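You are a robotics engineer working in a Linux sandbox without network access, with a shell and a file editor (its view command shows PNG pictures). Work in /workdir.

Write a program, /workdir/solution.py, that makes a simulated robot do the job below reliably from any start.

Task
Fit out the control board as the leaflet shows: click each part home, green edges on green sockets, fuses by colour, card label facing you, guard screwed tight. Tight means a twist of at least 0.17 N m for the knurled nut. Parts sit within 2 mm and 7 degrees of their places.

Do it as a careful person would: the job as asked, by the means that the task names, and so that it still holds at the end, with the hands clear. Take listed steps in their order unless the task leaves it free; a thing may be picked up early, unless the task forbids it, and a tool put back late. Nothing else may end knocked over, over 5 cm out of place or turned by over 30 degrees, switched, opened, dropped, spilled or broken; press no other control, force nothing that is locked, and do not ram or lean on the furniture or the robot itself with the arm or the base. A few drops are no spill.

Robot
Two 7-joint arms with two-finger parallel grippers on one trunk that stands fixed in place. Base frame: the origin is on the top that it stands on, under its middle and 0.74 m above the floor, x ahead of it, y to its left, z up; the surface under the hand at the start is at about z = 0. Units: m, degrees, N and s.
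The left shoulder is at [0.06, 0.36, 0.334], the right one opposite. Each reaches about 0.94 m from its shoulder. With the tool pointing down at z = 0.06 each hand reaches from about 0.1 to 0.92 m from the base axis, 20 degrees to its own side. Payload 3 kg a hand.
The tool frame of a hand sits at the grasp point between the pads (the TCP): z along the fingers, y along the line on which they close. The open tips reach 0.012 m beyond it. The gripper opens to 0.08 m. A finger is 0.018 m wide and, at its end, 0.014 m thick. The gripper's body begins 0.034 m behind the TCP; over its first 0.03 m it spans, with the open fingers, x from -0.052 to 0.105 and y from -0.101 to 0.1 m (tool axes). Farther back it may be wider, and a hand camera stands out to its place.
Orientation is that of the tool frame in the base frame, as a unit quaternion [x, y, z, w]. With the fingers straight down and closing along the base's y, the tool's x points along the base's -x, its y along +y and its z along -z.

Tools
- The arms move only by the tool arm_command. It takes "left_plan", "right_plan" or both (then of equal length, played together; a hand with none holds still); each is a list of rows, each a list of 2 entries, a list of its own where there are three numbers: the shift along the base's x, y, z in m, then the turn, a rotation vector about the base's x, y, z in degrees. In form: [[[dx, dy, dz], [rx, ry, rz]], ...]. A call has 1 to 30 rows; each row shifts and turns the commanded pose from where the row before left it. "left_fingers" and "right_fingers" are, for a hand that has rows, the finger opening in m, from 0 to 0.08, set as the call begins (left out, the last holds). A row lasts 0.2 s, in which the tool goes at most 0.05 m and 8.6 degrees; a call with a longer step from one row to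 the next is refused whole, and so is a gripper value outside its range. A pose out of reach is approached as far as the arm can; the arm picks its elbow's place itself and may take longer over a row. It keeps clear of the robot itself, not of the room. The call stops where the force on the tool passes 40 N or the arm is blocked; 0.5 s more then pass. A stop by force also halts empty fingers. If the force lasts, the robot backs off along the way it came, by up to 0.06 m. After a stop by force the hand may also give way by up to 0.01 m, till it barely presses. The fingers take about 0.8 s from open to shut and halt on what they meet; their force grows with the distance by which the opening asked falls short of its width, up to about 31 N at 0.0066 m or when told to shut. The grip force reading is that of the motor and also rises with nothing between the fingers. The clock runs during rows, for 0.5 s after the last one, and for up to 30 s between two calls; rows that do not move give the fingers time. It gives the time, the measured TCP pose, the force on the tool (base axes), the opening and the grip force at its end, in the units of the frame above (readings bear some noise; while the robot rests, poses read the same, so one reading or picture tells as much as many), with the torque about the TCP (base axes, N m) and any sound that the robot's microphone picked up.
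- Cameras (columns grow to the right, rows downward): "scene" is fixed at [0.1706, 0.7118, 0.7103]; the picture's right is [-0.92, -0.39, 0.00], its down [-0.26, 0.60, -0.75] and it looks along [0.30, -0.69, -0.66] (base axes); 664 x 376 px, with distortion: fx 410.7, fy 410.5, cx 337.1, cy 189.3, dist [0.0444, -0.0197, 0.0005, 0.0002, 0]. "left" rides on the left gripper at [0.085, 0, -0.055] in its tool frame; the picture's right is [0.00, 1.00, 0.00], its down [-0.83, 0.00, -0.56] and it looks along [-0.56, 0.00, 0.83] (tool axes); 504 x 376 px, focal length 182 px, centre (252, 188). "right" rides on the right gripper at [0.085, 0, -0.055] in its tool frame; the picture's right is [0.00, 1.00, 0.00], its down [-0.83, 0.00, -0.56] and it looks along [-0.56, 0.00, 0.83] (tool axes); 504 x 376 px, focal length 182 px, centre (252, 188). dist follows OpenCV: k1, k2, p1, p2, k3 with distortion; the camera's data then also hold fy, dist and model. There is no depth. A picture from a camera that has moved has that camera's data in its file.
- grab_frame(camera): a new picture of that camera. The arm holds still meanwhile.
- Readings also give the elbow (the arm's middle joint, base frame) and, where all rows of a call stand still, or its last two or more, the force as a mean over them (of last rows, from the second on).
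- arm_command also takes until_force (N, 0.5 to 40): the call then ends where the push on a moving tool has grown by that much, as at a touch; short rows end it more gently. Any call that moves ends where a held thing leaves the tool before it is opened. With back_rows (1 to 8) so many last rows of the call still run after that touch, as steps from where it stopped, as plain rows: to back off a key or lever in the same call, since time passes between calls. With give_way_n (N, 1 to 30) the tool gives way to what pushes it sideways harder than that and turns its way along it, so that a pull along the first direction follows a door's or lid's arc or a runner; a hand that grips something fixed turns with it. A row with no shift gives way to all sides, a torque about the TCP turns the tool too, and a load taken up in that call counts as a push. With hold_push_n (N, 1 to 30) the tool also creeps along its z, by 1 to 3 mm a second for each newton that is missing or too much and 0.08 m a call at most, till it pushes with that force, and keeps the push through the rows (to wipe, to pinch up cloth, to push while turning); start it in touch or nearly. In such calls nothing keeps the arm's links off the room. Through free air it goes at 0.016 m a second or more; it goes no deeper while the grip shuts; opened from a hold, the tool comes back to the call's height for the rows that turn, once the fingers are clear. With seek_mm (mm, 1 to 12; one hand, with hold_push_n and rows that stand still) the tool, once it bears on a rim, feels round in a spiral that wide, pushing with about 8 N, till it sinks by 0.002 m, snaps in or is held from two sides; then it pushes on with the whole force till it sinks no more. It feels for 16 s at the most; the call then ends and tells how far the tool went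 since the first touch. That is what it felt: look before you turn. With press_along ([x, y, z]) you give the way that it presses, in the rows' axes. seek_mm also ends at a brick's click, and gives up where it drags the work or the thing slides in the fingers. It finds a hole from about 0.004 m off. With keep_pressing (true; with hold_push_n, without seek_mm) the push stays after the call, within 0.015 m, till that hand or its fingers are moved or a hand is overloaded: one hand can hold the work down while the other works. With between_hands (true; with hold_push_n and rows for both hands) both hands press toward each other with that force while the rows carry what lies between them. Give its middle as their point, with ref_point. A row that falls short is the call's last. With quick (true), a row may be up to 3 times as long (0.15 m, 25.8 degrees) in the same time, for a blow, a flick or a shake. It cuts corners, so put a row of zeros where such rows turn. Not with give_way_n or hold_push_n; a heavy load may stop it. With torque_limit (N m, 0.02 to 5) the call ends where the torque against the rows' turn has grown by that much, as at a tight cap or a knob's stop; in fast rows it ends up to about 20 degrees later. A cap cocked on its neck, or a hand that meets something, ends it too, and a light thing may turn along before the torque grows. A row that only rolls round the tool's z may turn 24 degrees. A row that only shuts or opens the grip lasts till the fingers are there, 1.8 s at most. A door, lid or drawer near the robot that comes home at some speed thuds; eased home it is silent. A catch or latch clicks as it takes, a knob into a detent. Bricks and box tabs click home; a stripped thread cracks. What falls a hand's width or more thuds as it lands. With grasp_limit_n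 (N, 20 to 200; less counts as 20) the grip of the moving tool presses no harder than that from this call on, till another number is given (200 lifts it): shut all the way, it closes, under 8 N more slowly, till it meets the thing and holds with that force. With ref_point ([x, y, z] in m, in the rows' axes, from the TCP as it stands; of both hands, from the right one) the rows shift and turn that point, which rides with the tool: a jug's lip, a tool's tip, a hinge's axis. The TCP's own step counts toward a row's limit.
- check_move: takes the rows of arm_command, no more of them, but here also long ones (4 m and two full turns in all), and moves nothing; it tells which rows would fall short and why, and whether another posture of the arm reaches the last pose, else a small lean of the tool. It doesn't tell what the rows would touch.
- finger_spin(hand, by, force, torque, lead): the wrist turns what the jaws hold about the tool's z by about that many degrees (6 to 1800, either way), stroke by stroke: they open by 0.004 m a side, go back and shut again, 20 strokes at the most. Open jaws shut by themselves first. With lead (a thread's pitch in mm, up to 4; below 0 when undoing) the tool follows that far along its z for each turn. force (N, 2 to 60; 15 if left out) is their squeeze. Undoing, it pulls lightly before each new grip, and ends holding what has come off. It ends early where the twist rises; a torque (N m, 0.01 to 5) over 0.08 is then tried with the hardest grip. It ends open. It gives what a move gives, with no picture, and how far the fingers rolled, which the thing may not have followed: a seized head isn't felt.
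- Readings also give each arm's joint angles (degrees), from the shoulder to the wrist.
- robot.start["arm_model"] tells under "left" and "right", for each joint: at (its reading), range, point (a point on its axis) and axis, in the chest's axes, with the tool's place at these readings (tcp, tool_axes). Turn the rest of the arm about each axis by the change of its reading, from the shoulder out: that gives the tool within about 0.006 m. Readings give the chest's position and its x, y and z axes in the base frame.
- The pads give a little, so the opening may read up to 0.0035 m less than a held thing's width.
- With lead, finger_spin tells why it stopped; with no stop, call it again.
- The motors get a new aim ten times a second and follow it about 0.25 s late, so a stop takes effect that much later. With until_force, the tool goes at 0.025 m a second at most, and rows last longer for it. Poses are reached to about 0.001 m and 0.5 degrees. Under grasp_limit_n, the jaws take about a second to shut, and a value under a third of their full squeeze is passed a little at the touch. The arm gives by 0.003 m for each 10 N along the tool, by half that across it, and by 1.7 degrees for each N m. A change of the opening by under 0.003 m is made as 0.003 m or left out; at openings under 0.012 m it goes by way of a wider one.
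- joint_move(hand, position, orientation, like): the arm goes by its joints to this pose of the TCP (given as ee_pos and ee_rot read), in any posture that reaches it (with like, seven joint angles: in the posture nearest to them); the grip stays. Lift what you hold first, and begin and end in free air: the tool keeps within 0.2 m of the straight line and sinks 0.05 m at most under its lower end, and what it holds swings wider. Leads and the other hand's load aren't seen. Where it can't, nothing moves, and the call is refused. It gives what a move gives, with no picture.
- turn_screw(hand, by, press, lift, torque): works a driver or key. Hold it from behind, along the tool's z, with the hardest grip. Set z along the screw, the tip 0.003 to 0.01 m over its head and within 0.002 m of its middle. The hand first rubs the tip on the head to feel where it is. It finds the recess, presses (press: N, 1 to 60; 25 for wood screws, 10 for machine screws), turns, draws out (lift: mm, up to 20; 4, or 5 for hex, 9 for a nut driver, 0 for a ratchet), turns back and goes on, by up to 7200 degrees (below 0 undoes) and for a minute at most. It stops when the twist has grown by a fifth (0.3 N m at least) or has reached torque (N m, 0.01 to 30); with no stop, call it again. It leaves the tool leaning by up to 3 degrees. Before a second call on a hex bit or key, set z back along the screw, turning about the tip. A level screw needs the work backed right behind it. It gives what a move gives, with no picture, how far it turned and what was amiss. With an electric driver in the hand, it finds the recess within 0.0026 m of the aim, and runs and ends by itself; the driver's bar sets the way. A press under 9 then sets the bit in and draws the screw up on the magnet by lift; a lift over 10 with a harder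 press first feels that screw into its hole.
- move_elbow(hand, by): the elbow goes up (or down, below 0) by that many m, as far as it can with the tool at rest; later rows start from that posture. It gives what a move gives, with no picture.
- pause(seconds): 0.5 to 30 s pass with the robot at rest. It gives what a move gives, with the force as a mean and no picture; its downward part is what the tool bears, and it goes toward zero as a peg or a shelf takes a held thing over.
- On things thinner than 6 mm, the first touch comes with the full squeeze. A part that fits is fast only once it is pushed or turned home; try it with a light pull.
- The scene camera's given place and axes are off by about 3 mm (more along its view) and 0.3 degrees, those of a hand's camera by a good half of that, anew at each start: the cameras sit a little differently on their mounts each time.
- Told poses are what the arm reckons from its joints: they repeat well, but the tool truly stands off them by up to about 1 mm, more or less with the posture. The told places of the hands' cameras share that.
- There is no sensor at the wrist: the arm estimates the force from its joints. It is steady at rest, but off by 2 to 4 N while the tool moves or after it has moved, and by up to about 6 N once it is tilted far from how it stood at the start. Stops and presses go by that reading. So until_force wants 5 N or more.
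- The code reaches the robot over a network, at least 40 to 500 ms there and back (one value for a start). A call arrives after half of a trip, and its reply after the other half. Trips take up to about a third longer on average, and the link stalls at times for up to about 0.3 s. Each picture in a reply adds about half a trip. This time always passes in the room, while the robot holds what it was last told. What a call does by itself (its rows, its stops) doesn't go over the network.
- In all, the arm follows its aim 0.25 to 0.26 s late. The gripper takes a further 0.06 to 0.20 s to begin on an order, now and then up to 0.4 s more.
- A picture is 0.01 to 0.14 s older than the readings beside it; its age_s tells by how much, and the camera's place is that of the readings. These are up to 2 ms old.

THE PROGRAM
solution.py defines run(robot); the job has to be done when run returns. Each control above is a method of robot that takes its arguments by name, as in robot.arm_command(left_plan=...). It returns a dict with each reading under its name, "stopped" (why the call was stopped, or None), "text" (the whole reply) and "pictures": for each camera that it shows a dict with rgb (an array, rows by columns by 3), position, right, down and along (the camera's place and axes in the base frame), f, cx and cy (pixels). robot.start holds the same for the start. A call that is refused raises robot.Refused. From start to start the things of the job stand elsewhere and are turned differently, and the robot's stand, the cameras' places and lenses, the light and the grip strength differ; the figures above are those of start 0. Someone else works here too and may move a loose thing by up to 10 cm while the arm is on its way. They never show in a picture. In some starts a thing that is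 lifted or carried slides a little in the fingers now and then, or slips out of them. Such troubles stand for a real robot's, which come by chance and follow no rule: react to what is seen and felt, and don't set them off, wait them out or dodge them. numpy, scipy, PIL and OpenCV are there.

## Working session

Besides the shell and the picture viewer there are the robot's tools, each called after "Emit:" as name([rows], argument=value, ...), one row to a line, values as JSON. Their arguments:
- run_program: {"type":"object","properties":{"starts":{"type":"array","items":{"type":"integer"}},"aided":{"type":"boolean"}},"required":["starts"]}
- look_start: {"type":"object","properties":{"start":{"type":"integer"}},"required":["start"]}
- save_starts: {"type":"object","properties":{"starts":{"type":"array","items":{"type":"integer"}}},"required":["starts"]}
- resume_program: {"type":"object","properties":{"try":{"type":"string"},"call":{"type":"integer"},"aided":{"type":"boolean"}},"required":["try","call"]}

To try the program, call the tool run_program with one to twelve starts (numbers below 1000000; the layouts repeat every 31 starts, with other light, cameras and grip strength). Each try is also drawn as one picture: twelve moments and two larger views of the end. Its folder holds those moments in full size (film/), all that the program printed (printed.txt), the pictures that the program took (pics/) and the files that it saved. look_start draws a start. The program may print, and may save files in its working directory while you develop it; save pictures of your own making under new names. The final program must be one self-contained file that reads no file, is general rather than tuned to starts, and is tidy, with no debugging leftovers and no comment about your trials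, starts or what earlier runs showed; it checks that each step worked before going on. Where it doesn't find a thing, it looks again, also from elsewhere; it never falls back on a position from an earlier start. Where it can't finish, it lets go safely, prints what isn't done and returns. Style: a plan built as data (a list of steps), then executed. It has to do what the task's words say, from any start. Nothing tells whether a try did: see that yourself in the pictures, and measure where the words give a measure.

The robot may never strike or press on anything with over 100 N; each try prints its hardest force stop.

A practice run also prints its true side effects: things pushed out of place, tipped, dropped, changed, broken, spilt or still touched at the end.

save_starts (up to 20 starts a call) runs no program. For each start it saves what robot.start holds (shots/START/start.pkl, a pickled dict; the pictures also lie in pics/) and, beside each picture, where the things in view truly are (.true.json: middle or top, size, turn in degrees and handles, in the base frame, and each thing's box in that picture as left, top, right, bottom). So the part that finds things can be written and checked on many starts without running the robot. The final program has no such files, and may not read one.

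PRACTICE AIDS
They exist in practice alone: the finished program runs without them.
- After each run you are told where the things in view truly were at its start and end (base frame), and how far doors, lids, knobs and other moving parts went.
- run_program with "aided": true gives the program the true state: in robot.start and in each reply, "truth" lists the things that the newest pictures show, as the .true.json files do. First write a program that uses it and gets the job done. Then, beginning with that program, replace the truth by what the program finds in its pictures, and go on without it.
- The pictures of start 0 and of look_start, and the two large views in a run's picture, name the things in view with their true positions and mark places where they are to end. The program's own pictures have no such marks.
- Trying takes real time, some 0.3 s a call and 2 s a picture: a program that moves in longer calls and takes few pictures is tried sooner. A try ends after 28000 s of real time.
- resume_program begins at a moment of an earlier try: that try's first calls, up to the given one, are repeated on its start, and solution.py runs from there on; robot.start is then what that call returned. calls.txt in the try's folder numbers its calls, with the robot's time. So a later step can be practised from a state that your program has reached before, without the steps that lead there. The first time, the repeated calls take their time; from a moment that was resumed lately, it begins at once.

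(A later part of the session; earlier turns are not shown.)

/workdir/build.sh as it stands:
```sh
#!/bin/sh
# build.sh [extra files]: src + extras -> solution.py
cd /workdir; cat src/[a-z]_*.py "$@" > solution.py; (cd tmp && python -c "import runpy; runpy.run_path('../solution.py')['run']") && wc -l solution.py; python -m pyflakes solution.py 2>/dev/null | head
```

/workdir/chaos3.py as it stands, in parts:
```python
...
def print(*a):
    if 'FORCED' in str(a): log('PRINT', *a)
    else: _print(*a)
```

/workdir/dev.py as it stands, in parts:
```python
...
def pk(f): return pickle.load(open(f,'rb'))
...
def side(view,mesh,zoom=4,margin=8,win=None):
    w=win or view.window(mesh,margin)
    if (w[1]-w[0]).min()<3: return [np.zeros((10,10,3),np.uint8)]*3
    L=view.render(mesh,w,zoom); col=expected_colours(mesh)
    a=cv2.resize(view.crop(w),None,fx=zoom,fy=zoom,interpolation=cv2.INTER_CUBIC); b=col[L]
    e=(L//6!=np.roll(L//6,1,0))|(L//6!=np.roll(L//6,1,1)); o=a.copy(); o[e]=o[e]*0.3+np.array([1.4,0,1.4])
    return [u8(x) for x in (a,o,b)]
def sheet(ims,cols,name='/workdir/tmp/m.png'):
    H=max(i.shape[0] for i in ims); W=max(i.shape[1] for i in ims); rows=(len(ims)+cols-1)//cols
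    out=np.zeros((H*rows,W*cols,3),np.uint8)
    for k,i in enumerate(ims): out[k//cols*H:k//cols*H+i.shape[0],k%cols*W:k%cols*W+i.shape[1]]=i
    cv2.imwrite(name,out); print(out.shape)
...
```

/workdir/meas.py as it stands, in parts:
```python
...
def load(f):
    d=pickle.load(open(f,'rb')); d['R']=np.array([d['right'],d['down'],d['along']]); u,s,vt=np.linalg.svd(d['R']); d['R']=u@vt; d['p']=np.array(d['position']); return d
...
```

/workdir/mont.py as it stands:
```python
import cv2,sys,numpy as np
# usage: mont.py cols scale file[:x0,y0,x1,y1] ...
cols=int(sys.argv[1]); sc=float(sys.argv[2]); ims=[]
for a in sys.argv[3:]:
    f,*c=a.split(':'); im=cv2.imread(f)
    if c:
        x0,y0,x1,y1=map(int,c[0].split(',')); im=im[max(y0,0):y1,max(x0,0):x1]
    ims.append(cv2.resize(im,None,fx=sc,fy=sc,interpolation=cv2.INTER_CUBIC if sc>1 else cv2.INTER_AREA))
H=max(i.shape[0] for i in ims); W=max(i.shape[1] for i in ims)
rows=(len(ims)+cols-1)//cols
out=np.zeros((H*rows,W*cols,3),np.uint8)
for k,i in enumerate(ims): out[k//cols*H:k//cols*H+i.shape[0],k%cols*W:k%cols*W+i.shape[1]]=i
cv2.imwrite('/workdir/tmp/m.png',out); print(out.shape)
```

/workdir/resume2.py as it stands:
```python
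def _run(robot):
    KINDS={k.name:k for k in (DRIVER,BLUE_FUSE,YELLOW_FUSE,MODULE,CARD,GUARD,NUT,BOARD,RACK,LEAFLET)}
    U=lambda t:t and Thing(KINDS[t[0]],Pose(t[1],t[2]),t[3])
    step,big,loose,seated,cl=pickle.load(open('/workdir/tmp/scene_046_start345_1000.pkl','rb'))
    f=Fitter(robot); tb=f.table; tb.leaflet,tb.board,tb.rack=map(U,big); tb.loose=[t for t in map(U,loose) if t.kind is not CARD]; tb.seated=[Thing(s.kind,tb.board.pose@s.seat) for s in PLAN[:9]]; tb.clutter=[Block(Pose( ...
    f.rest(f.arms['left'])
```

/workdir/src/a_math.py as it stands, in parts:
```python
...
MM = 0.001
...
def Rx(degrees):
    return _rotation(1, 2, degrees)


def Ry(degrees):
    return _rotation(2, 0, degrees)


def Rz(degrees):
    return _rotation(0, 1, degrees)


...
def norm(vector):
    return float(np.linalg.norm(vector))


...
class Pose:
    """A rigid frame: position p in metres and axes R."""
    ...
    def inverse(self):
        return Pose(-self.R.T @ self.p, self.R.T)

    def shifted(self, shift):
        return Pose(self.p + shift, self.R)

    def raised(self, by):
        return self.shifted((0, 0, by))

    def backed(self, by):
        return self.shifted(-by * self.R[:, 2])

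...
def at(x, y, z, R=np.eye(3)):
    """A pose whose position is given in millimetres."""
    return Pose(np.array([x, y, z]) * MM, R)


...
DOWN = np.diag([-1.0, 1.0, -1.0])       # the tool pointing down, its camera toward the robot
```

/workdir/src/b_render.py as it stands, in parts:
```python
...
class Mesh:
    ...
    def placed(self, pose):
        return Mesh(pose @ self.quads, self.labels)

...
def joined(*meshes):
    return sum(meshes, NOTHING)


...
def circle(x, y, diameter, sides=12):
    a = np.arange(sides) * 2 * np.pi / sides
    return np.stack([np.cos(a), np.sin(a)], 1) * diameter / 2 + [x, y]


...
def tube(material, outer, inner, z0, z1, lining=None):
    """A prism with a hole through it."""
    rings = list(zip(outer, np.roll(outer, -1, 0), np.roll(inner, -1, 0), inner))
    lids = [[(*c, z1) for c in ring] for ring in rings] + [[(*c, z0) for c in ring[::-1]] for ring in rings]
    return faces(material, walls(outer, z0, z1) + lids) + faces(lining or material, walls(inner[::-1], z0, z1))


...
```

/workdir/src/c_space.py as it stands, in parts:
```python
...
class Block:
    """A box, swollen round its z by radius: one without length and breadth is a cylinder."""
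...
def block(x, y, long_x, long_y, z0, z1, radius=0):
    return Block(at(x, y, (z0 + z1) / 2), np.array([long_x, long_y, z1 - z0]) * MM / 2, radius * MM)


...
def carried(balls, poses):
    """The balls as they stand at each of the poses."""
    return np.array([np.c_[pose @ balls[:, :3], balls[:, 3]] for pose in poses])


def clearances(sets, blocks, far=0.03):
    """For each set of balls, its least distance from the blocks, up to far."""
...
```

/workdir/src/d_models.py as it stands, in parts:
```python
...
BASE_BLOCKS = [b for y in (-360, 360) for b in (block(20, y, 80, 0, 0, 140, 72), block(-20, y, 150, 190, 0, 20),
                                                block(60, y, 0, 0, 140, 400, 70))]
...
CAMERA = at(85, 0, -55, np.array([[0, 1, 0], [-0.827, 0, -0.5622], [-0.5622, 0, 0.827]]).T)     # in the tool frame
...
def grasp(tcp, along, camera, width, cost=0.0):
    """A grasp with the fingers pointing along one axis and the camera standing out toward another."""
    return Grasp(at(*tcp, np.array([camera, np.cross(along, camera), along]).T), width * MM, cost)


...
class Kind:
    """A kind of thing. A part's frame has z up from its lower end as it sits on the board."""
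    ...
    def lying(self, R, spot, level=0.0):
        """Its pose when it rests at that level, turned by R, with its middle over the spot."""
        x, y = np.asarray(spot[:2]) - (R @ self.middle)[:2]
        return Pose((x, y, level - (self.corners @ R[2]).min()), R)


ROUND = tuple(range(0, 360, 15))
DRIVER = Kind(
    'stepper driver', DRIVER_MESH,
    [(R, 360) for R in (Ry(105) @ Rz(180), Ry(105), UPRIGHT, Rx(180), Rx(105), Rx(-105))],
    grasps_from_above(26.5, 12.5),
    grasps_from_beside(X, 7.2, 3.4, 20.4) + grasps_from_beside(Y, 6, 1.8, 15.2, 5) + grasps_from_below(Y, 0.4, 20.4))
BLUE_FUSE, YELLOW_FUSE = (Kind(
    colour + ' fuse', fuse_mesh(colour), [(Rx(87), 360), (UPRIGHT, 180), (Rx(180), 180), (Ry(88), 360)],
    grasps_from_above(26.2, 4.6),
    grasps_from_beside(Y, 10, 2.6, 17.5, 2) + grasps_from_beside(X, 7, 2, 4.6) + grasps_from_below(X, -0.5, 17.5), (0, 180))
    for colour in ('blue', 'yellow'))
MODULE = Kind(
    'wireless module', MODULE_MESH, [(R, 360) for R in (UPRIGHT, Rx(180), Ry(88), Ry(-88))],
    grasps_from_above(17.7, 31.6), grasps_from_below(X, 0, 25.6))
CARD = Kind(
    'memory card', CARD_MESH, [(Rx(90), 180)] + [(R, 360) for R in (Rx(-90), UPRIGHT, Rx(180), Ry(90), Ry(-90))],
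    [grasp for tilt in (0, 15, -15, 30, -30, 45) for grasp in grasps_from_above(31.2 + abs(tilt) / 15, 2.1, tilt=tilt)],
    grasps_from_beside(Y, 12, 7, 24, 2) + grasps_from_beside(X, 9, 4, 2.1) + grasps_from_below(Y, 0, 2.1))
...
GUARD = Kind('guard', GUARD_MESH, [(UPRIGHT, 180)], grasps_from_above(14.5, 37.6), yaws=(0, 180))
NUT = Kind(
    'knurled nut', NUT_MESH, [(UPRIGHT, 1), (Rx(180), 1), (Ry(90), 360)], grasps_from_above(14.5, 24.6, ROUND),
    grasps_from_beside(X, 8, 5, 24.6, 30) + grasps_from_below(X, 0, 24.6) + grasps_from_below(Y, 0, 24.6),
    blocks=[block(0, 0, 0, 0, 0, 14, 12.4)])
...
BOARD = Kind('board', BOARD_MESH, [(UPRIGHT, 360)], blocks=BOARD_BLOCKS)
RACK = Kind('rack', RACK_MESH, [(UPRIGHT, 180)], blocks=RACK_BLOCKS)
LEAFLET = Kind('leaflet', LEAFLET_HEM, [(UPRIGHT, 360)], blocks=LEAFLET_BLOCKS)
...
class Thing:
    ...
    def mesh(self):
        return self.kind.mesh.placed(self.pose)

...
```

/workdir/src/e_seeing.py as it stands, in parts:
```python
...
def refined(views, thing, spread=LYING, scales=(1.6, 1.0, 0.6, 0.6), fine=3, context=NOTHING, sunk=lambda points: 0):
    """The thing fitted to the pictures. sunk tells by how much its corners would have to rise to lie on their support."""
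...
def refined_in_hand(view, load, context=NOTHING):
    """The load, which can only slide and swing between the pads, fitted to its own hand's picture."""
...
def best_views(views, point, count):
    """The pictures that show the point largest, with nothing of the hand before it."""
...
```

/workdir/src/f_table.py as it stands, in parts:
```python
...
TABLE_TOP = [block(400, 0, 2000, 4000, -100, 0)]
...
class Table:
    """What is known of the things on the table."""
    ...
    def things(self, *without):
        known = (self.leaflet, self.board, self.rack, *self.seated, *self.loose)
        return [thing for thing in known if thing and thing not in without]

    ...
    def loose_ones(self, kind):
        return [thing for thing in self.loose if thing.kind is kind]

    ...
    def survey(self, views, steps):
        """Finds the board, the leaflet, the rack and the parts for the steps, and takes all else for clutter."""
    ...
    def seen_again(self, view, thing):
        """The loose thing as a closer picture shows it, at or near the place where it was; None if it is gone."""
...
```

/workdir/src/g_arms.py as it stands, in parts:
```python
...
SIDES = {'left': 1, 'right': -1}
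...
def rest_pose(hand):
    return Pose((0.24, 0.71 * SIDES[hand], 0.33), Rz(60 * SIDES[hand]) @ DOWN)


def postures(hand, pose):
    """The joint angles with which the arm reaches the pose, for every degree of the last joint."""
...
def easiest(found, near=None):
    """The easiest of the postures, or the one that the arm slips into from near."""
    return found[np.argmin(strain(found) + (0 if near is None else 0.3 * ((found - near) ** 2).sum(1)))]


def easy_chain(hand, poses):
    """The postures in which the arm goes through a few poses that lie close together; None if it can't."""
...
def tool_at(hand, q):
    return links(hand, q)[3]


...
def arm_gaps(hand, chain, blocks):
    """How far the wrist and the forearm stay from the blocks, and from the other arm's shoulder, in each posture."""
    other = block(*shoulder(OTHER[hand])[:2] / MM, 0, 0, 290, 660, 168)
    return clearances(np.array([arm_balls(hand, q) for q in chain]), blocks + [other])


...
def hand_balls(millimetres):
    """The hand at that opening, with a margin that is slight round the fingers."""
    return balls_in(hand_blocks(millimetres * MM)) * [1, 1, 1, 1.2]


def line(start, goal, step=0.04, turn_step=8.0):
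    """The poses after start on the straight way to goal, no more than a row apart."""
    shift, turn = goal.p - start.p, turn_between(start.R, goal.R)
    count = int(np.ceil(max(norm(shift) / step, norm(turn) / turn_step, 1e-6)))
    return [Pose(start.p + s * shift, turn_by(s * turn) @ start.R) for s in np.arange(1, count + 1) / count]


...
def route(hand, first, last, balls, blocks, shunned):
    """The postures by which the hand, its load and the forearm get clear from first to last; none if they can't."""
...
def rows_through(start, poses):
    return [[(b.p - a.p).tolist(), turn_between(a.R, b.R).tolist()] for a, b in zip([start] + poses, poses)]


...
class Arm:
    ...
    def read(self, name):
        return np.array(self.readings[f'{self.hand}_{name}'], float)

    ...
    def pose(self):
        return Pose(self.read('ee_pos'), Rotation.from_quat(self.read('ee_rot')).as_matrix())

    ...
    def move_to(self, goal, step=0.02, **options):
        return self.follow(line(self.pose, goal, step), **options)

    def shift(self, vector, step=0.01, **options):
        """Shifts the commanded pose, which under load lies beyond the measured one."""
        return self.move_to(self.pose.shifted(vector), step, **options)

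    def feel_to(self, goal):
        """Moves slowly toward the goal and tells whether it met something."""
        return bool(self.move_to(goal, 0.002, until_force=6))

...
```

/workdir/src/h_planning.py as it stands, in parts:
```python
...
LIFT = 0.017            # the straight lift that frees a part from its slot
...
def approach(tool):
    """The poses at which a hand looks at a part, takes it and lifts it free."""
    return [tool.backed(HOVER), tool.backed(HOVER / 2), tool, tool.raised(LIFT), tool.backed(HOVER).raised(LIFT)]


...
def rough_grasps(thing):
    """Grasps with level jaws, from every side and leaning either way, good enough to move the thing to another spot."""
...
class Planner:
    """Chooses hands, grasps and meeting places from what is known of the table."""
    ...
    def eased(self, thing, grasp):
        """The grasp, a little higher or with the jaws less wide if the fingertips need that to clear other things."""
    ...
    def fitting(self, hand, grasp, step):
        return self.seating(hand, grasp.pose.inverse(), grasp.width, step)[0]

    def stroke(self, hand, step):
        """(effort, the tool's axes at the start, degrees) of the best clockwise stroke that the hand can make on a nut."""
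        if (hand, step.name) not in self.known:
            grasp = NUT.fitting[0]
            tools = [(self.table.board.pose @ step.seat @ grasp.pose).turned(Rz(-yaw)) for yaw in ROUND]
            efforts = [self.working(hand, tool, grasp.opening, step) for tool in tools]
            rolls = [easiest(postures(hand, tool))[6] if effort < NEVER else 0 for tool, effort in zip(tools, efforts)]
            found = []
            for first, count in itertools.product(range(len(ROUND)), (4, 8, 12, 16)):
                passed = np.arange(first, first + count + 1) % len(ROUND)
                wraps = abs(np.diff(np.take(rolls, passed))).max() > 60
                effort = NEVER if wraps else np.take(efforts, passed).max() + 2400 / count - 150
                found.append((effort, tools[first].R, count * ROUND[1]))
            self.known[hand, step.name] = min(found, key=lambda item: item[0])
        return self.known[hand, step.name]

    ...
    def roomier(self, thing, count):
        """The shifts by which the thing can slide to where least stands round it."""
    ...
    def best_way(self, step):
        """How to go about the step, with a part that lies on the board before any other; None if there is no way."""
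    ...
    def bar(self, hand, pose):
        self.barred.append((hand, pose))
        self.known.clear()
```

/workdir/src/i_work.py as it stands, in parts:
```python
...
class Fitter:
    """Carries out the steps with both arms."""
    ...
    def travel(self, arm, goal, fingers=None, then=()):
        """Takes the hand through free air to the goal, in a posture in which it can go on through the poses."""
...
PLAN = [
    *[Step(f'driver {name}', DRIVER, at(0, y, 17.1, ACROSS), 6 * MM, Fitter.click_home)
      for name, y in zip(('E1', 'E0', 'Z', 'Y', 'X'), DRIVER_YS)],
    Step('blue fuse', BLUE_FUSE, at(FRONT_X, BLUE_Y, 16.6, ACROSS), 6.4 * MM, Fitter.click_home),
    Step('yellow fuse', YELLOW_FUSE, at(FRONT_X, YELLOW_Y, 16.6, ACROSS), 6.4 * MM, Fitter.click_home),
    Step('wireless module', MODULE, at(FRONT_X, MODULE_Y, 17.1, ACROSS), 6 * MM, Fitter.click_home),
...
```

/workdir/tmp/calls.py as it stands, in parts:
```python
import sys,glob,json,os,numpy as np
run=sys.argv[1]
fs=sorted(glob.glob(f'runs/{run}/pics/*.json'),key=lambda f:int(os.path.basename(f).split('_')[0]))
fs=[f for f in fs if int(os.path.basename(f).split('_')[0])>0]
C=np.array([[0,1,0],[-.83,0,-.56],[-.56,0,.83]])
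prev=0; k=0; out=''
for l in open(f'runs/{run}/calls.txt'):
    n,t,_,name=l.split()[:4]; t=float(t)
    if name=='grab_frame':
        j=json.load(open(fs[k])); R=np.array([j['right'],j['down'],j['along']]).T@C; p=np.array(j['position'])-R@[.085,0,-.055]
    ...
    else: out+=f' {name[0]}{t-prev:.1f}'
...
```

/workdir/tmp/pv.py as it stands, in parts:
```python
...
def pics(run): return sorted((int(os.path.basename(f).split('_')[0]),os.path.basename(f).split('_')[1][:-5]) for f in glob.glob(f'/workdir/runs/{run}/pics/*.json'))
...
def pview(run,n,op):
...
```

```bash
cd /workdir && nproc; cat > tmp/n1.py <<'EOF'
exec(open('/workdir/tmp/pv.py').read())
run='051_start372'
P=[(n,c) for n,c in pics(run) if n>0]
T=Table()
T.survey([pview(run,n,0.08) for n,c in P[:8]],PLAN)
print('board',T.board.pose.p)
T.seated=[Thing(s.kind,T.board.pose@s.seat) for s in PLAN[:10]]
vs=[pview(run,n,0.08) for n,c in P if 578<=n<=614]
T.survey(vs,PLAN[10:])
for t in T.loose: print(t.kind.name,t.middle,t.pose.R[2],t.share)
t=min(T.loose,key=lambda t:norm(t.middle-(.416,-.098,0)))
v=pview(run,625,0.0366); s=T.seen_again(v,t); print('again',s.middle,s.pose.R[2],s.share,s.amount)
for R in (UPRIGHT,Rx(180)):
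    f=refined([v],Thing(NUT,NUT.lying(R,s.middle))); print(R[2],f.middle,f.share,f.amount,f.merit)
g=NUT.fitting[0]
for n in (632,639,661,682,797):
    v=pview(run,n,0.0225)
    for name,turn in (('up',Pose()),('down',at(0,0,14.3,Rx(180)))):
        f=refined_in_hand(v,Thing(NUT,g.pose.inverse()@turn),T.board.mesh+joined(*[x.mesh for x in T.seated])); print(n,name,f.middle*1e3,round(f.share,2),round(f.amount,1))
pickle.dump((T.board.pose.p,T.board.pose.R),open('tmp/b372.pkl','wb'))
EOF
cat > tmp/d1.py <<'EOF'
exec(open('/workdir/tmp/pv.py').read())
run='051_start379'
P=[(n,c) for n,c in pics(run) if n>0]
T=Table()
T.survey([pview(run,n,0.08) for n,c in P[:8]],PLAN)
T.seated=[Thing(s.kind,T.board.pose@s.seat) for s in PLAN[:4]]
vs=[pview(run,n,0.08) for n,c in P if 819<=n<=858]
T.survey(vs,PLAN[4:])
for t in T.things(): print(t.kind.name,t.middle,t.pose.R[2],t.share)
print([ (b.pose.p,b.half) for b in T.clutter if norm(b.pose.p[:2]-(.145,.415))<.2])
print('views',[v.p for v in best_views(vs,np.array([.145,.415,.008]),9)])
pickle.dump(([(t.kind.name,t.pose.p,t.pose.R) for t in T.things()],[(b.pose.p,b.pose.R,b.half) for b in T.clutter]),open('tmp/t379.pkl','wb'))
EOF
(./py tmp/n1.py > tmp/n1.out 2>&1 & ./py tmp/d1.py > tmp/d1.out 2>&1; wait); cat tmp/n1.out tmp/d1.out; python mont.py 2 1.3 runs/051_start379/pics/{819,825,833,835}_left.png; sed -n 235,245p src/d_models.py
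```

```text
2
board [ 0.344  0.09  -0.001]
knurled nut [ 0.345 -0.144  0.007] [0. 0. 1.] 0.84992564
knurled nut [ 0.416 -0.099  0.007] [0. 0. 1.] 0.58394533
again [ 0.416 -0.098  0.007] [0. 0. 1.] 0.35087058 5.6674757
[0. 0. 1.] [ 0.416 -0.098  0.007] 0.33907568 5.4731627 5.4731627
[ 0.  0. -1.] [ 0.416 -0.098  0.007] 0.3694499 5.8764887 4.9950156
632 up [ 0.369 -0.085  9.096] 0.28 12.4
632 down [-0.34  -0.037  5.497] 0.35 15.0
639 up [ 0.317 -0.045  9.314] 0.29 16.5
639 down [-0.176 -0.007  5.509] 0.35 19.9
661 up [ 0.772 -0.01   9.292] 0.3 17.5
661 down [0.019 0.033 5.683] 0.34 19.9
682 up [ 1.187 -0.01  10.791] 0.31 14.8
682 down [0.542 0.041 7.051] 0.35 16.7
797 up [1.237 0.149 7.502] 0.64 16.3
797 down [-0.677  0.129  8.585] 0.45 9.5
leaflet [0.479 0.102 0.025] [0. 0. 1.] 1.0
board [0.265 0.141 0.031] [0. 0. 1.] 0.6623047
rack [ 0.227 -0.135  0.008] [0. 0. 1.] 0.6130359
stepper driver [0.293 0.085 0.029] [0. 0. 1.] 1.0
stepper driver [0.293 0.113 0.029] [0. 0. 1.] 1.0
stepper driver [0.293 0.141 0.029] [0. 0. 1.] 1.0
stepper driver [0.293 0.169 0.029] [0. 0. 1.] 1.0
guard [ 0.392 -0.214  0.004] [0. 0. 1.] 0.7579804
memory card [ 0.231 -0.185  0.021] [0. 0. 1.] 0.8148922
knurled nut [0.112 0.235 0.007] [0. 0. 1.] 0.8571066
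blue fuse [0.144 0.    0.002] [0.    0.999 0.052] 0.8100609
yellow fuse [ 0.315 -0.042  0.002] [0.    0.999 0.052] 0.8035121
stepper driver [0.145 0.416 0.008] [ 0.966  0.    -0.259] 0.7904069
wireless module [0.403 0.401 0.007] [0. 0. 1.] 0.78634256
knurled nut [0.414 0.229 0.007] [0. 0. 1.] 0.70606685
[(array([0.236, 0.557, 0.011]), array([0.005, 0.004, 0.011])), (array([0.231, 0.58 , 0.018]), array([0.01 , 0.021, 0.018])), (array([0.258, 0.556, 0.026]), array([0.019, 0.005, 0.026]))]
views [array([0.268, 0.422, 0.273]), array([0.218, 0.202, 0.234]), array([0.327, 0.281, 0.254]), array([0.258, 0.152, 0.273])]
(978, 1310, 3)
        return lowest if lowest > 2 * MM else 0.0

    @property
    def merit(self):
        """The evidence for it, marked down unless it lies in its usual way."""
        return self.amount * (1.0 if self.pose.R[2] @ self.kind.rests[0][0][2] > 0.9 else 0.85)
```

View /workdir/tmp/m.png

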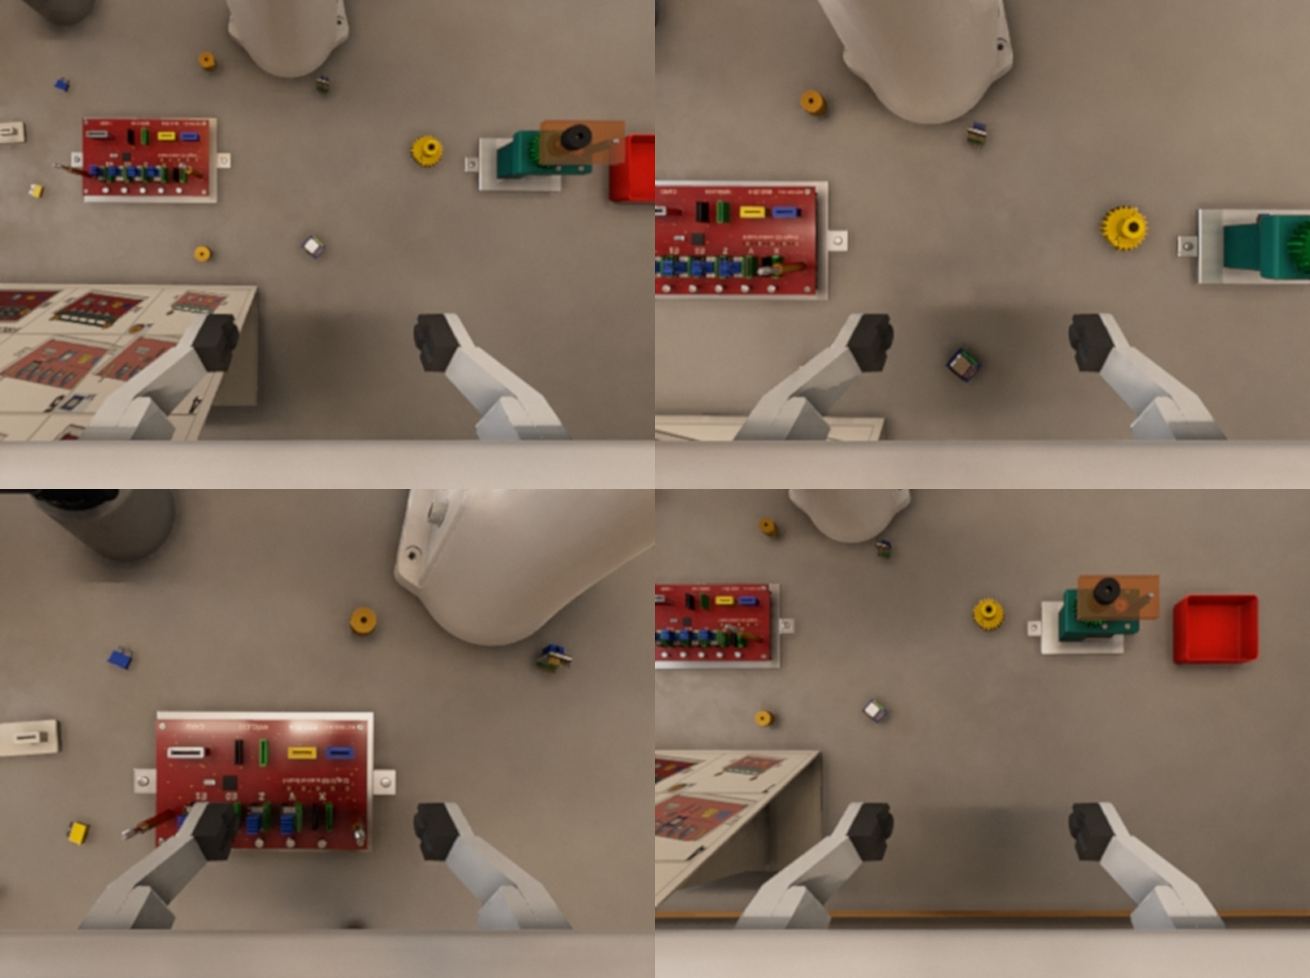

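```bash
cd /workdir && cat > tmp/n2.py <<'EOF'
exec(open('/workdir/tmp/pv.py').read())
run='051_start372'
B=Pose(*pk('tmp/b372.pkl')); ctx=BOARD.mesh.placed(B)+joined(*[s.kind.mesh.placed(B@s.seat) for s in PLAN[:10]])
g=NUT.fitting[0]
v0=pview(run,625,0.0366); v1=pview(run,639,0.0225); v2=pview(run,797,0.0225)
ims=[]
for wide in (12,14,15,16,17,18):
  for h in (4,5,6):
    K=Kind('n',joined(*[tube('brass', circle(0, 0, w, 16), circle(0, 0, 6.1, 16), z0, z1, 'slot') for w, z0, z1 in ((wide, 0, h), (23.8, h, 14.3))]),NUT.rests)
    a=[refined([v0],Thing(K,K.lying(R,(.416,-.098)))) for R in (UPRIGHT,Rx(180))]
    b=refined_in_hand(v1,Thing(K,g.pose.inverse()@at(0,0,14.3,Rx(180))),ctx)
    print(wide,h,[(round(float(f.share),2),round(float(f.amount),1)) for f in a+[b]],b.middle*1e3,flush=True)
    if wide==16 and h==5: ims+=side(v0,a[1].mesh,8)+side(v1,K.mesh.placed(v1.tool@b.pose),5)
sheet(ims,3)
EOF
cat > tmp/d2.py <<'EOF'
exec(open('/workdir/tmp/pv.py').read())
K={k.name:k for k in (DRIVER,BLUE_FUSE,YELLOW_FUSE,MODULE,CARD,GUARD,NUT,BOARD,RACK,LEAFLET)}
th,cl=pk('tmp/t379.pkl'); th=[Thing(K[n],Pose(p,R)) for n,p,R in th]
T=Table(); T.leaflet,T.board,T.rack=th[:3]; T.seated=th[3:7]; T.loose=th[7:]; T.clutter=[Block(Pose(p,R),h) for p,R,h in cl]
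PL=Planner(T); t=T.loose_ones(DRIVER)[0]
if __name__=='__main__':
  import collections
  def why(hand,poses,opening):
    blocks, balls = T.blocks(t), carried(hand_balls(round(opening / MM)), poses)
    gap = clearances(balls, blocks).min(); fr = clearances(balls, BASE_BLOCKS).min()
    if gap<0: return 'gap'
    if clearances(balls, TABLE_TOP).min() < -0.5 * MM: return 'table'
    ok=''.join(str(int(len(postures(hand,p))>0)) for p in poses)
    if '0' in ok: return 'reach'+ok
    chain=easy_chain(hand,poses)
    if chain is None: return 'chain'
    ag=arm_gaps(hand, chain, blocks + TABLE_TOP).min()
    if ag<-0.01: return f'arm{ag:.2f}'
    if fr<0.01: return f'robot{fr*1e3:.0f}'
    return 'ok'
  for hand in SIDES:
    c=collections.Counter()
    for g in rough_grasps(t):
        e=PL.eased(t,g)
        c[why(hand,approach(t.pose@e.pose),e.opening) if e else 'eased']+=1
    print(hand,c)
    c=collections.Counter(); shifts=PL.roomier(t,4); print(shifts)
    for yaw, tilt in itertools.product(ROUND, (0, 25,40, 50,60)):
        tools = [Pose(t.middle + Z * rise * MM, Rz(yaw) @ Ry(tilt) @ DOWN).backed(0.012) for rise in range(30)]
        tool = tools[np.argmax(clearances(carried(hand_balls(0), tools), t.blocks) > 0)]
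        for s in shifts:
            w=why(hand,[tool.raised(LIFT), tool, *line(tool, tool.shifted(s), 0.015)],0); c[w]+=1
            if w[:2] in('ok','ro'): print(yaw,tilt,s,w)
    print(hand,'drag',c)
EOF
(./py tmp/n2.py > tmp/n2.out 2>&1 & ./py tmp/d2.py > tmp/d2.out 2>&1; wait); cat tmp/n2.out tmp/d2.out
```

```text
12 4 [(0.36, 5.9), (0.38, 6.0), (0.32, 18.4)] [-0.834 -0.003  6.159]
12 5 [(0.35, 5.7), (0.36, 5.7), (0.37, 20.9)] [0.119 0.026 5.18 ]
12 6 [(0.37, 6.0), (0.34, 5.4), (0.26, 14.4)] [0.254 0.026 4.918]
14 4 [(0.36, 5.9), (0.38, 6.1), (0.37, 20.8)] [-1.531  0.017  6.985]
14 5 [(0.35, 5.7), (0.37, 5.9), (0.36, 20.5)] [-0.817  0.019  6.205]
14 6 [(0.37, 6.0), (0.36, 5.6), (0.27, 14.7)] [-0.795  0.006  6.303]
15 4 [(0.36, 5.9), (0.39, 6.2), (0.39, 22.1)] [-1.938  0.027  7.444]
15 5 [(0.35, 5.7), (0.38, 6.0), (0.34, 19.0)] [-1.558  0.014  7.033]
15 6 [(0.37, 6.0), (0.38, 5.9), (0.34, 18.1)] [-1.595 -0.032  7.215]
16 4 [(0.36, 5.9), (0.39, 6.3), (0.41, 23.1)] [-2.503  0.016  8.034]
16 5 [(0.35, 5.7), (0.4, 6.3), (0.36, 19.8)] [-2.038 -0.017  7.729]
16 6 [(0.37, 6.0), (0.4, 6.3), (0.36, 19.7)] [-2.054 -0.028  7.771]
17 4 [(0.36, 5.9), (0.4, 6.3), (0.4, 22.6)] [-3.107  0.014  8.658]
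17 5 [(0.35, 5.7), (0.41, 6.6), (0.35, 19.6)] [-2.813 -0.019  8.509]
17 6 [(0.37, 6.0), (0.43, 6.7), (0.39, 21.1)] [-2.668 -0.029  8.399]
18 4 [(0.36, 5.9), (0.4, 6.5), (0.38, 21.6)] [-3.418 -0.011  9.07 ]
18 5 [(0.35, 5.7), (0.43, 6.8), (0.36, 20.0)] [-3.093 -0.039  8.914]
18 6 [(0.36, 5.8), (0.44, 7.0), (0.4, 22.1)] [-3.191 -0.047  8.94 ]
(736, 1104, 3)
left Counter({'eased': 683, 'arm-0.02': 6, 'robot1': 6, 'ok': 5, 'robot5': 4, 'arm-0.01': 3, 'robot2': 3, 'robot9': 3, 'robot0': 2, 'robot3': 2, 'robot6': 1, 'robot8': 1, 'robot4': 1})
[array([0.025, 0.   , 0.   ]), array([0.024, 0.006, 0.   ]), array([0.022, 0.012, 0.   ]), array([0.018, 0.018, 0.   ])]
0 60 [0.025 0.    0.   ] ok
0 60 [0.024 0.006 0.   ] ok
0 60 [0.022 0.012 0.   ] ok
0 60 [0.018 0.018 0.   ] ok
15 60 [0.025 0.    0.   ] ok
15 60 [0.024 0.006 0.   ] ok
30 50 [0.025 0.    0.   ] robot3
30 50 [0.024 0.006 0.   ] robot3
30 50 [0.022 0.012 0.   ] robot3
30 50 [0.018 0.018 0.   ] robot3
30 60 [0.025 0.    0.   ] ok
30 60 [0.024 0.006 0.   ] ok
30 60 [0.022 0.012 0.   ] ok
30 60 [0.018 0.018 0.   ] ok
45 50 [0.025 0.    0.   ] robot2
45 50 [0.024 0.006 0.   ] robot2
45 50 [0.022 0.012 0.   ] robot2
45 50 [0.018 0.018 0.   ] robot2
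45 60 [0.025 0.    0.   ] ok
60 60 [0.025 0.    0.   ] ok
60 60 [0.024 0.006 0.   ] ok
75 60 [0.025 0.    0.   ] ok
90 60 [0.025 0.    0.   ] ok
90 60 [0.024 0.006 0.   ] ok
90 60 [0.022 0.012 0.   ] ok
90 60 [0.018 0.018 0.   ] ok
330 60 [0.025 0.    0.   ] robot2
330 60 [0.024 0.006 0.   ] robot2
330 60 [0.022 0.012 0.   ] robot2
330 60 [0.018 0.018 0.   ] robot2
345 60 [0.025 0.    0.   ] ok
345 60 [0.024 0.006 0.   ] ok
345 60 [0.022 0.012 0.   ] ok
345 60 [0.018 0.018 0.   ] ok
left drag Counter({'gap': 446, 'ok': 22, 'robot2': 8, 'robot3': 4})
right Counter({'eased': 683, 'reach00000': 33, 'robot0': 1, 'robot1': 1, 'robot3': 1, 'robot6': 1})
[array([0.025, 0.   , 0.   ]), array([0.024, 0.006, 0.   ]), array([0.022, 0.012, 0.   ]), array([0.018, 0.018, 0.   ])]
330 60 [0.025 0.    0.   ] robot2
330 60 [0.024 0.006 0.   ] robot2
330 60 [0.022 0.012 0.   ] robot2
330 60 [0.018 0.018 0.   ] robot2
right drag Counter({'gap': 446, 'reach0000': 26, 'robot2': 4, 'reach1110': 2, 'reach1100': 2})
```

View /workdir/tmp/m.png

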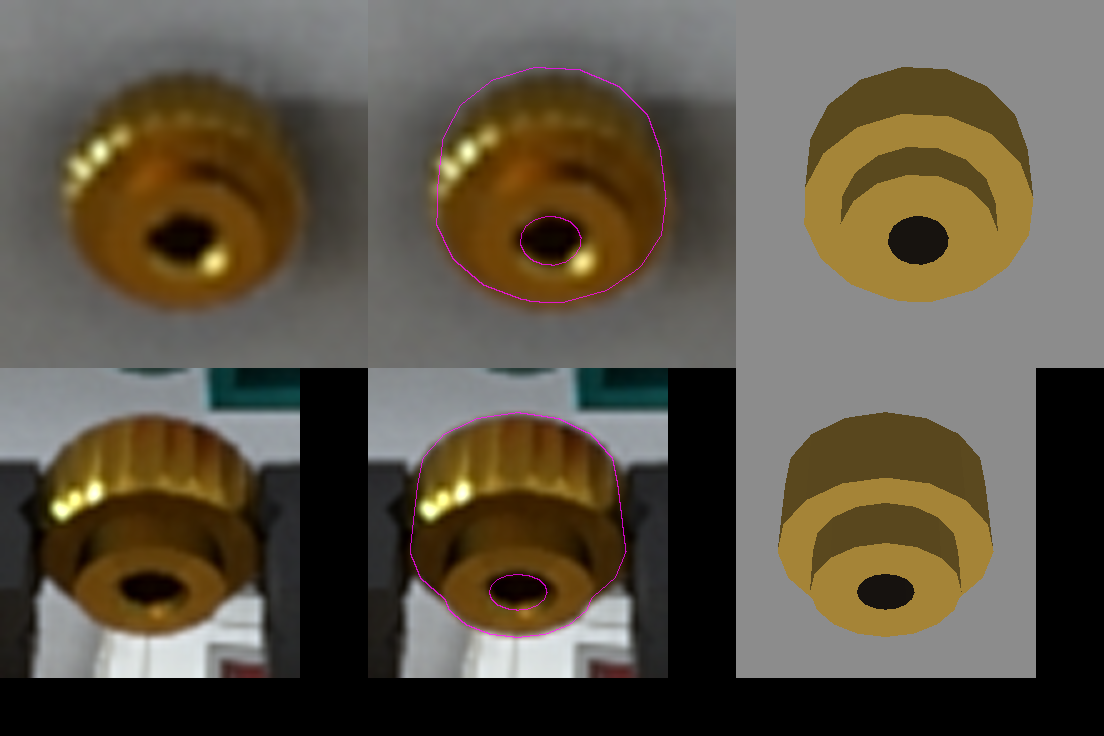

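```bash
cd /workdir && python tmp/calls.py 051_start379 | grep -n "819_left\|881_left" | cut -c1-400; python tmp/calls.py 051_start379 | sed -n 28,75p | cut -c1-250 | grep -v "z \[-0.6" ; cat > tmp/n3.py <<'EOF'
exec(open('/workdir/tmp/pv.py').read())
K=Kind('n',joined(*[tube('brass', circle(0, 0, w, 16), circle(0, 0, 6.1, 16), z0, z1, 'slot') for w, z0, z1 in ((16.5, 0, 4.5), (23.8, 4.5, 14.3))]),NUT.rests)
g=NUT.fitting[0]
runs=['051_start372']+[os.path.basename(r) for r in sorted(glob.glob('runs/05[01]_*')) if r[-3:] not in('372','379')]
for run in runs:
    P=[(n,c) for n,c in pics(run) if n>0]
    tools={n:(Pose(j['position'],np.array([j['right'],j['down'],j['along']]).T)@CAMERA.inverse()) for n,c in P for j in [json.load(open(glob.glob(f'runs/{run}/pics/{n:03d}_*.json')[0]))]}
    down=[n for n,c in P if tools[n].R[2,2]<-0.995]
    hand=[n for n in down if 0.092<tools[n].p[2]<0.101][-1:]
    pick=[n for n in down if n<hand[0] and 0.072<tools[n].p[2]<0.078][-1:]
    if run.endswith('372'): hand+=[632,682]; pick+=[625]
    out=run
    for n in pick:
        v=pview(run,n,0.0366); spot=tools[n].p
        a=[refined([v],Thing(k,k.lying(R,spot))) for k,R in ((NUT,UPRIGHT),(K,UPRIGHT),(K,Rx(180)))]
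        out+=f' | table {n} s{a[1].share:.2f} ratio {a[2].amount/a[1].amount:.2f} d{norm(a[0].middle-a[1].middle)*1e3:.2f}'
    for n in hand:
        v=pview(run,n,0.0225)
        a=[refined_in_hand(v,Thing(K,g.pose.inverse()@t)) for t in (Pose(),at(0,0,14.3,Rx(180)))]
        out+=f' | hand {n} s{a[0].share:.2f} {a[1].share:.2f} ratio {a[1].amount/a[0].amount:.2f}'
    print(out,flush=True)
EOF
cat > tmp/d3.py <<'EOF'
__name__='x'
exec(open('/workdir/tmp/d2.py').read())
rest={h:easiest(postures(h,rest_pose(h))) for h in SIDES}
for i in range(5):
    t0=time.time(); w=PL.best_way(PLAN[4])
    if not w: print('none'); break
    tool=w.thing.pose@w.grasp.pose; ap=approach(tool); ch=easy_chain(w.hand,ap)
    r=route(w.hand,rest[w.hand],ch[0],hand_balls(round(w.grasp.opening/MM)),T.blocks()+TABLE_TOP,[])
    print(round(w.cost),w.hand,tool.p,tool.R[:,2],w.drag,'q',ch[0],ch[2],'route',len(r),time.time()-t0,flush=True)
    for q in r: print('    ',q,tool_at(w.hand,q).p)
    PL.bar(w.hand,ap[0])
EOF
(timeout 150 ./py tmp/n3.py > tmp/n3.out 2>&1 & timeout 150 ./py tmp/d3.py > tmp/d3.out 2>&1; wait); cat tmp/n3.out tmp/d3.out
```

```text
170: j1.3 j2.9 j1.9 a31.2 j2.4 j2.1 j2.1 c0.1 a17.6 j1.1 j0.9 c0.1 j16.9 c0.1 j18.1 j2.0 j2.1 j1.6 a1.2 j1.1 j2.5 | 758 1645s 819_left [439 422 288] z [-0.6  0.  -0.8]
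188: j1.4 j2.1 j1.3 a31.2 j3.0 j2.8 j2.1 c0.1 a17.6 j1.1 j1.0 c0.0 j16.4 c0.0 j18.3 j2.7 j1.6 j1.4 a1.2 j1.0 j2.5 | 818 1798s 881_left [439 421 288] z [-0.6 -0.  -0.8]
 j1.5 j1.9 j1.8 j1.2 a31.4 j1.7 j2.6 j2.5 j1.4 c0.1 | 284 522s 325_left [407  78  77] z [-0.2 -0.1 -1. ]
 a1.6 a3.2 a1.0 a2.2 j1.9 j1.7 j1.6 j1.7 j1.4 c0.2 | 295 538s 336_left [ 441 -218  119] z [ 0.  -0.7 -0.7]
 a2.0 j4.3 j2.9 j2.0 c0.1 | 301 549s 343_right [ 439 -273  161] z [-0.   0.7 -0.7]
 a1.3 a2.6 a1.0 a1.0 a1.5 j2.1 j1.7 j1.5 j1.8 j1.8 j1.9 j2.2 j2.1 c0.1 | 316 572s 358_right [292 170  70] z [-0.  0. -1.]
 a3.0 a1.8 a1.2 a1.1 a1.2 a2.2 a1.2 a1.0 a1.0 a1.0 a1.0 a1.0 a1.4 a1.3 j19.4 j1.7 j2.4 j1.3 j1.5 j2.2 c0.0 | 338 620s 382_left [258 426  54] z [-0.7  0.4 -0.6]
051_start372 | table 789 s0.91 ratio 0.44 d0.00 | table 625 s0.34 ratio 1.17 d0.00 | hand 797 s0.53 0.37 ratio 0.60 | hand 632 s0.29 0.38 ratio 1.29 | hand 682 s0.31 0.34 ratio 1.09
050_start392 | table 1294 s0.91 ratio 0.41 d0.00 | hand 1321 s0.48 0.19 ratio 0.36
050_start393 | table 929 s0.45 ratio 0.75 d0.00 | hand 937 s0.55 0.28 ratio 0.46
050_start394 | table 777 s0.78 ratio 0.62 d0.00 | hand 785 s0.73 0.39 ratio 0.43
050_start395 | table 899 s0.66 ratio 0.69 d0.00 | hand 908 s0.41 0.26 ratio 0.58
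050_start396 | table 759 s0.55 ratio 0.75 d0.00 | hand 770 s0.48 0.22 ratio 0.45
050_start397 | table 703 s0.68 ratio 0.61 d0.00 | hand 711 s0.46 0.31 ratio 0.58
050_start398 | table 657 s0.52 ratio 0.87 d0.00 | hand 666 s0.32 0.21 ratio 0.59
050_start399 | table 1043 s0.85 ratio 0.49 d0.00 | hand 1053 s0.48 0.20 ratio 0.40
050_start400 | table 1181 s0.72 ratio 0.66 d0.00 | hand 1194 s0.43 0.17 ratio 0.42
050_start401 | table 784 s0.60 ratio 0.68 d0.00 | hand 794 s0.45 0.27 ratio 0.51
051_start373 | table 782 s0.45 ratio 0.78 d0.00 | hand 795 s0.66 0.41 ratio 0.48
051_start374 | table 946 s0.68 ratio 0.55 d0.00 | hand 954 s0.33 0.15 ratio 0.44
051_start375 | table 732 s0.80 ratio 0.52 d0.00 | hand 743 s0.32 0.15 ratio 0.42
051_start376 | table 779 s0.81 ratio 0.60 d0.00 | hand 787 s0.67 0.38 ratio 0.43
051_start377 | table 1040 s0.50 ratio 0.55 d0.00 | hand 1048 s0.46 0.17 ratio 0.33
051_start378 | table 797 s0.92 ratio 0.41 d0.00 | hand 805 s0.51 0.24 ratio 0.51
051_start380 | table 983 s0.73 ratio 0.56 d0.00 | hand 991 s0.55 0.33 ratio 0.54
051_start381 | table 764 s0.57 ratio 0.50 d0.00 | hand 775 s0.43 0.27 ratio 0.62
051_start402 | table 1687 s0.58 ratio 0.66 d0.00 | hand 1696 s0.45 0.27 ratio 0.54
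2631 left [0.158 0.418 0.019] [-0.795 -0.199 -0.574] None q [ 62.009  47.199 -62.747 156.78   39.912  74.661 -40.   ] [ 59.957  49.747 -52.75  161.362  49.746  68.238 -44.   ] route 2 20.49786376953125
     [-34.849 -27.982  11.156 124.516  -8.867  83.683 -26.379] [0.419 0.546 0.484]
     [ 62.009  47.199 -62.747 156.78   39.912  74.661 -40.   ] [0.206 0.43  0.053]
3015 left [0.154 0.42  0.019] [-0.716 -0.397 -0.574] None q [ 50.681  45.836 -62.7   156.494  41.532  76.486 -37.   ] [ 47.964  46.989 -52.289 161.27   50.365  69.32  -40.   ] route 3 18.446244955062866
     [-34.959 -27.982  11.156 124.516  -8.867  83.683 -24.819] [0.419 0.546 0.484]
     [ 59.51   42.468 -74.38  158.794  35.874  80.877 -35.   ] [0.197 0.444 0.093]
     [ 50.681  45.836 -62.7   156.494  41.532  76.486 -37.   ] [0.197 0.444 0.053]
3222 left [0.152 0.422 0.019] [-0.589 -0.569 -0.574] None q [ 37.374  41.511 -61.504 156.706  41.263  75.997 -32.   ] [ 34.217  42.686 -50.657 161.461  50.061  68.686 -35.   ] route 3 16.993862867355347
     [-46.673 -28.585   8.693 122.521  10.649 103.306   8.053] [0.352 0.53  0.482]
     [ 40.042  37.491 -65.205 151.402  37.175  81.526 -25.   ] [0.238 0.456 0.078]
     [ 37.374  41.511 -61.504 156.706  41.263  75.997 -32.   ] [0.188 0.456 0.053]
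none
```

```bash
cd /workdir && cat > tmp/exp_base.py <<'EOF'


def run(robot):
    f = Fitter(robot)
    for arm in f.arms.values():
        arm.shift((min(0.5 - arm.pose.p[0], 0), 0, max(0.36 - arm.pose.p[2], 0)), 0.03)
    f.rest(f.arms['right'])
    arm = f.arms['left']
    f.rest(arm)
    f.table.clutter = [block(750, -40, 440, 480, 0, 280), block(1180, 0, 1000, 4000, 0, 1000), block(320, 660, 120, 330, 0, 115), block(300, 430, 50, 50, 0, 28)]
    def check(name, poses):
        r = robot.check_move(left_plan=rows_through(arm.pose, poses))
        gap = clearances(carried(arm.balls(), poses[-1:]), BASE_BLOCKS).min()
        print(name, f'gap {gap * 1e3:.0f}', r['text'].replace('\n', ' ')[:260 if name[-1] == '!' else 0], str(r.get('left hand would fall short'))[:170])
    for yaw, tilt, op in ((30, 55, 0.032), (30, 60, 0.0), (60, 60, 0.0), (45, 65, 0.0)):
        R = Rz(yaw) @ Ry(tilt) @ DOWN
        tip = Pose((0.145, 0.416, 0.016 if op else 0.024), R)
        tool = tip.backed(0.012)
        try:
            f.travel(arm, tool.backed(0.05), op)
        except Setback as e:
            print(e); continue
        for back in (12, 8, 4, 0, -4, -8, -14):
            check(f'{yaw} {tilt} {op} back {back}' + '!' * (back == -14), [tool.backed(back * MM)])
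        arm.feel_to(tool.backed(-0.004))
        print('got', np.round((arm.pose.p - tool.p) * 1e3, 1), arm.joints, arm.readings['stopped'])
        arm.move_to(tool.backed(0.05))
EOF
./build.sh tmp/exp_base.py
```

```text
2366 solution.py
```

Emit:
run_program(starts=[397], aided=true)

```text
start 397: the program ran to its end; ended at 22 s after 13 calls; force stops 0; side effects: none; picture: runs/052_start397/film.png
truly, at the start (base frame, m): driver guard middle [0.383, -0.323, 0.005], turned -68.0 degrees; stepper driver middle [0.539, 0.209, 0.008], turned -35.0 degrees; stepper driver middle [0.407, 0.203, 0.008], turned 169.0 degrees; stepper driver middle [0.459, -0.01, 0.008], turned 126.0 degrees; fuse middle [0.257, -0.149, 0.002], turned -24.0 degrees; fuse middle [0.215, -0.067, 0.002], turned -6.0 degrees; wireless module middle [0.352, 0.154, 0.007], turned 9.0 degrees; memory card middle [0.101, -0.223, 0.021], turned -112.0 degrees; knurled nut middle [0.184, -0.017, 0.007], turned -172.0 degrees; knurled nut middle [0.417, 0.053, 0.007], turned 178.0 degrees; leaflet middle [0.643, -0.044, 0.133], turned -85.0 degrees; slot rack middle [0.12, -0.177, 0.009], turned -112.0 degrees
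truly, at the end (base frame, m): driver guard middle [0.383, -0.323, 0.005], turned -68.0 degrees; stepper driver middle [0.539, 0.209, 0.008], turned -35.0 degrees; stepper driver middle [0.407, 0.203, 0.008], turned 169.0 degrees; stepper driver middle [0.459, -0.01, 0.008], turned 126.0 degrees; fuse middle [0.257, -0.149, 0.002], turned -24.0 degrees; fuse middle [0.215, -0.067, 0.002], turned -6.0 degrees; wireless module middle [0.352, 0.154, 0.007], turned 9.0 degrees; memory card middle [0.101, -0.223, 0.021], turned -112.0 degrees; knurled nut middle [0.184, -0.017, 0.007], turned -172.0 degrees; knurled nut middle [0.417, 0.053, 0.007], turned 178.0 degrees; cross brace middle [0.35, -0.855, 0.005], turned -82.0 degrees; ring gear middle [0.185, -0.9, 0.008], turned -90.0 degrees; sun gear middle [0.35, -0.965, 0.034], turned -80.0 degrees
the left hand does not get to [0.19 0.44 0.05]
the left hand does not get to [0.19 0.44 0.06]
the left hand does not get to [0.17 0.46 0.06]
the left hand does not get to [0.18 0.46 0.05]
```

```bash
cd /workdir && python - <<'EOF'
s=open('tmp/exp_base.py').read()
s=s.replace("f.rest(f.arms['right'])\n    arm = f.arms['left']","f.rest(f.arms['left'])\n    arm = f.arms['right']").replace('left_plan','right_plan').replace("'left hand","'right hand")
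s=s.replace("[block(750, -40, 440, 480, 0, 280), block(1180, 0, 1000, 4000, 0, 1000), block(320, 660, 120, 330, 0, 115), block(300, 430, 50, 50, 0, 28)]","[block(750, 280, 440, 480, 0, 280), block(1180, 0, 1000, 4000, 0, 1000), block(320, -860, 400, 400, 0, 115), block(300, 300, 500, 1000, 0, 70)]")
s=s.replace("Rz(yaw)","Rz(-yaw)").replace("0.145, 0.416","0.145, -0.416")
open('tmp/exp_base.py','w').write(s)
EOF
./build.sh tmp/exp_base.py
```

```text
2366 solution.py
```

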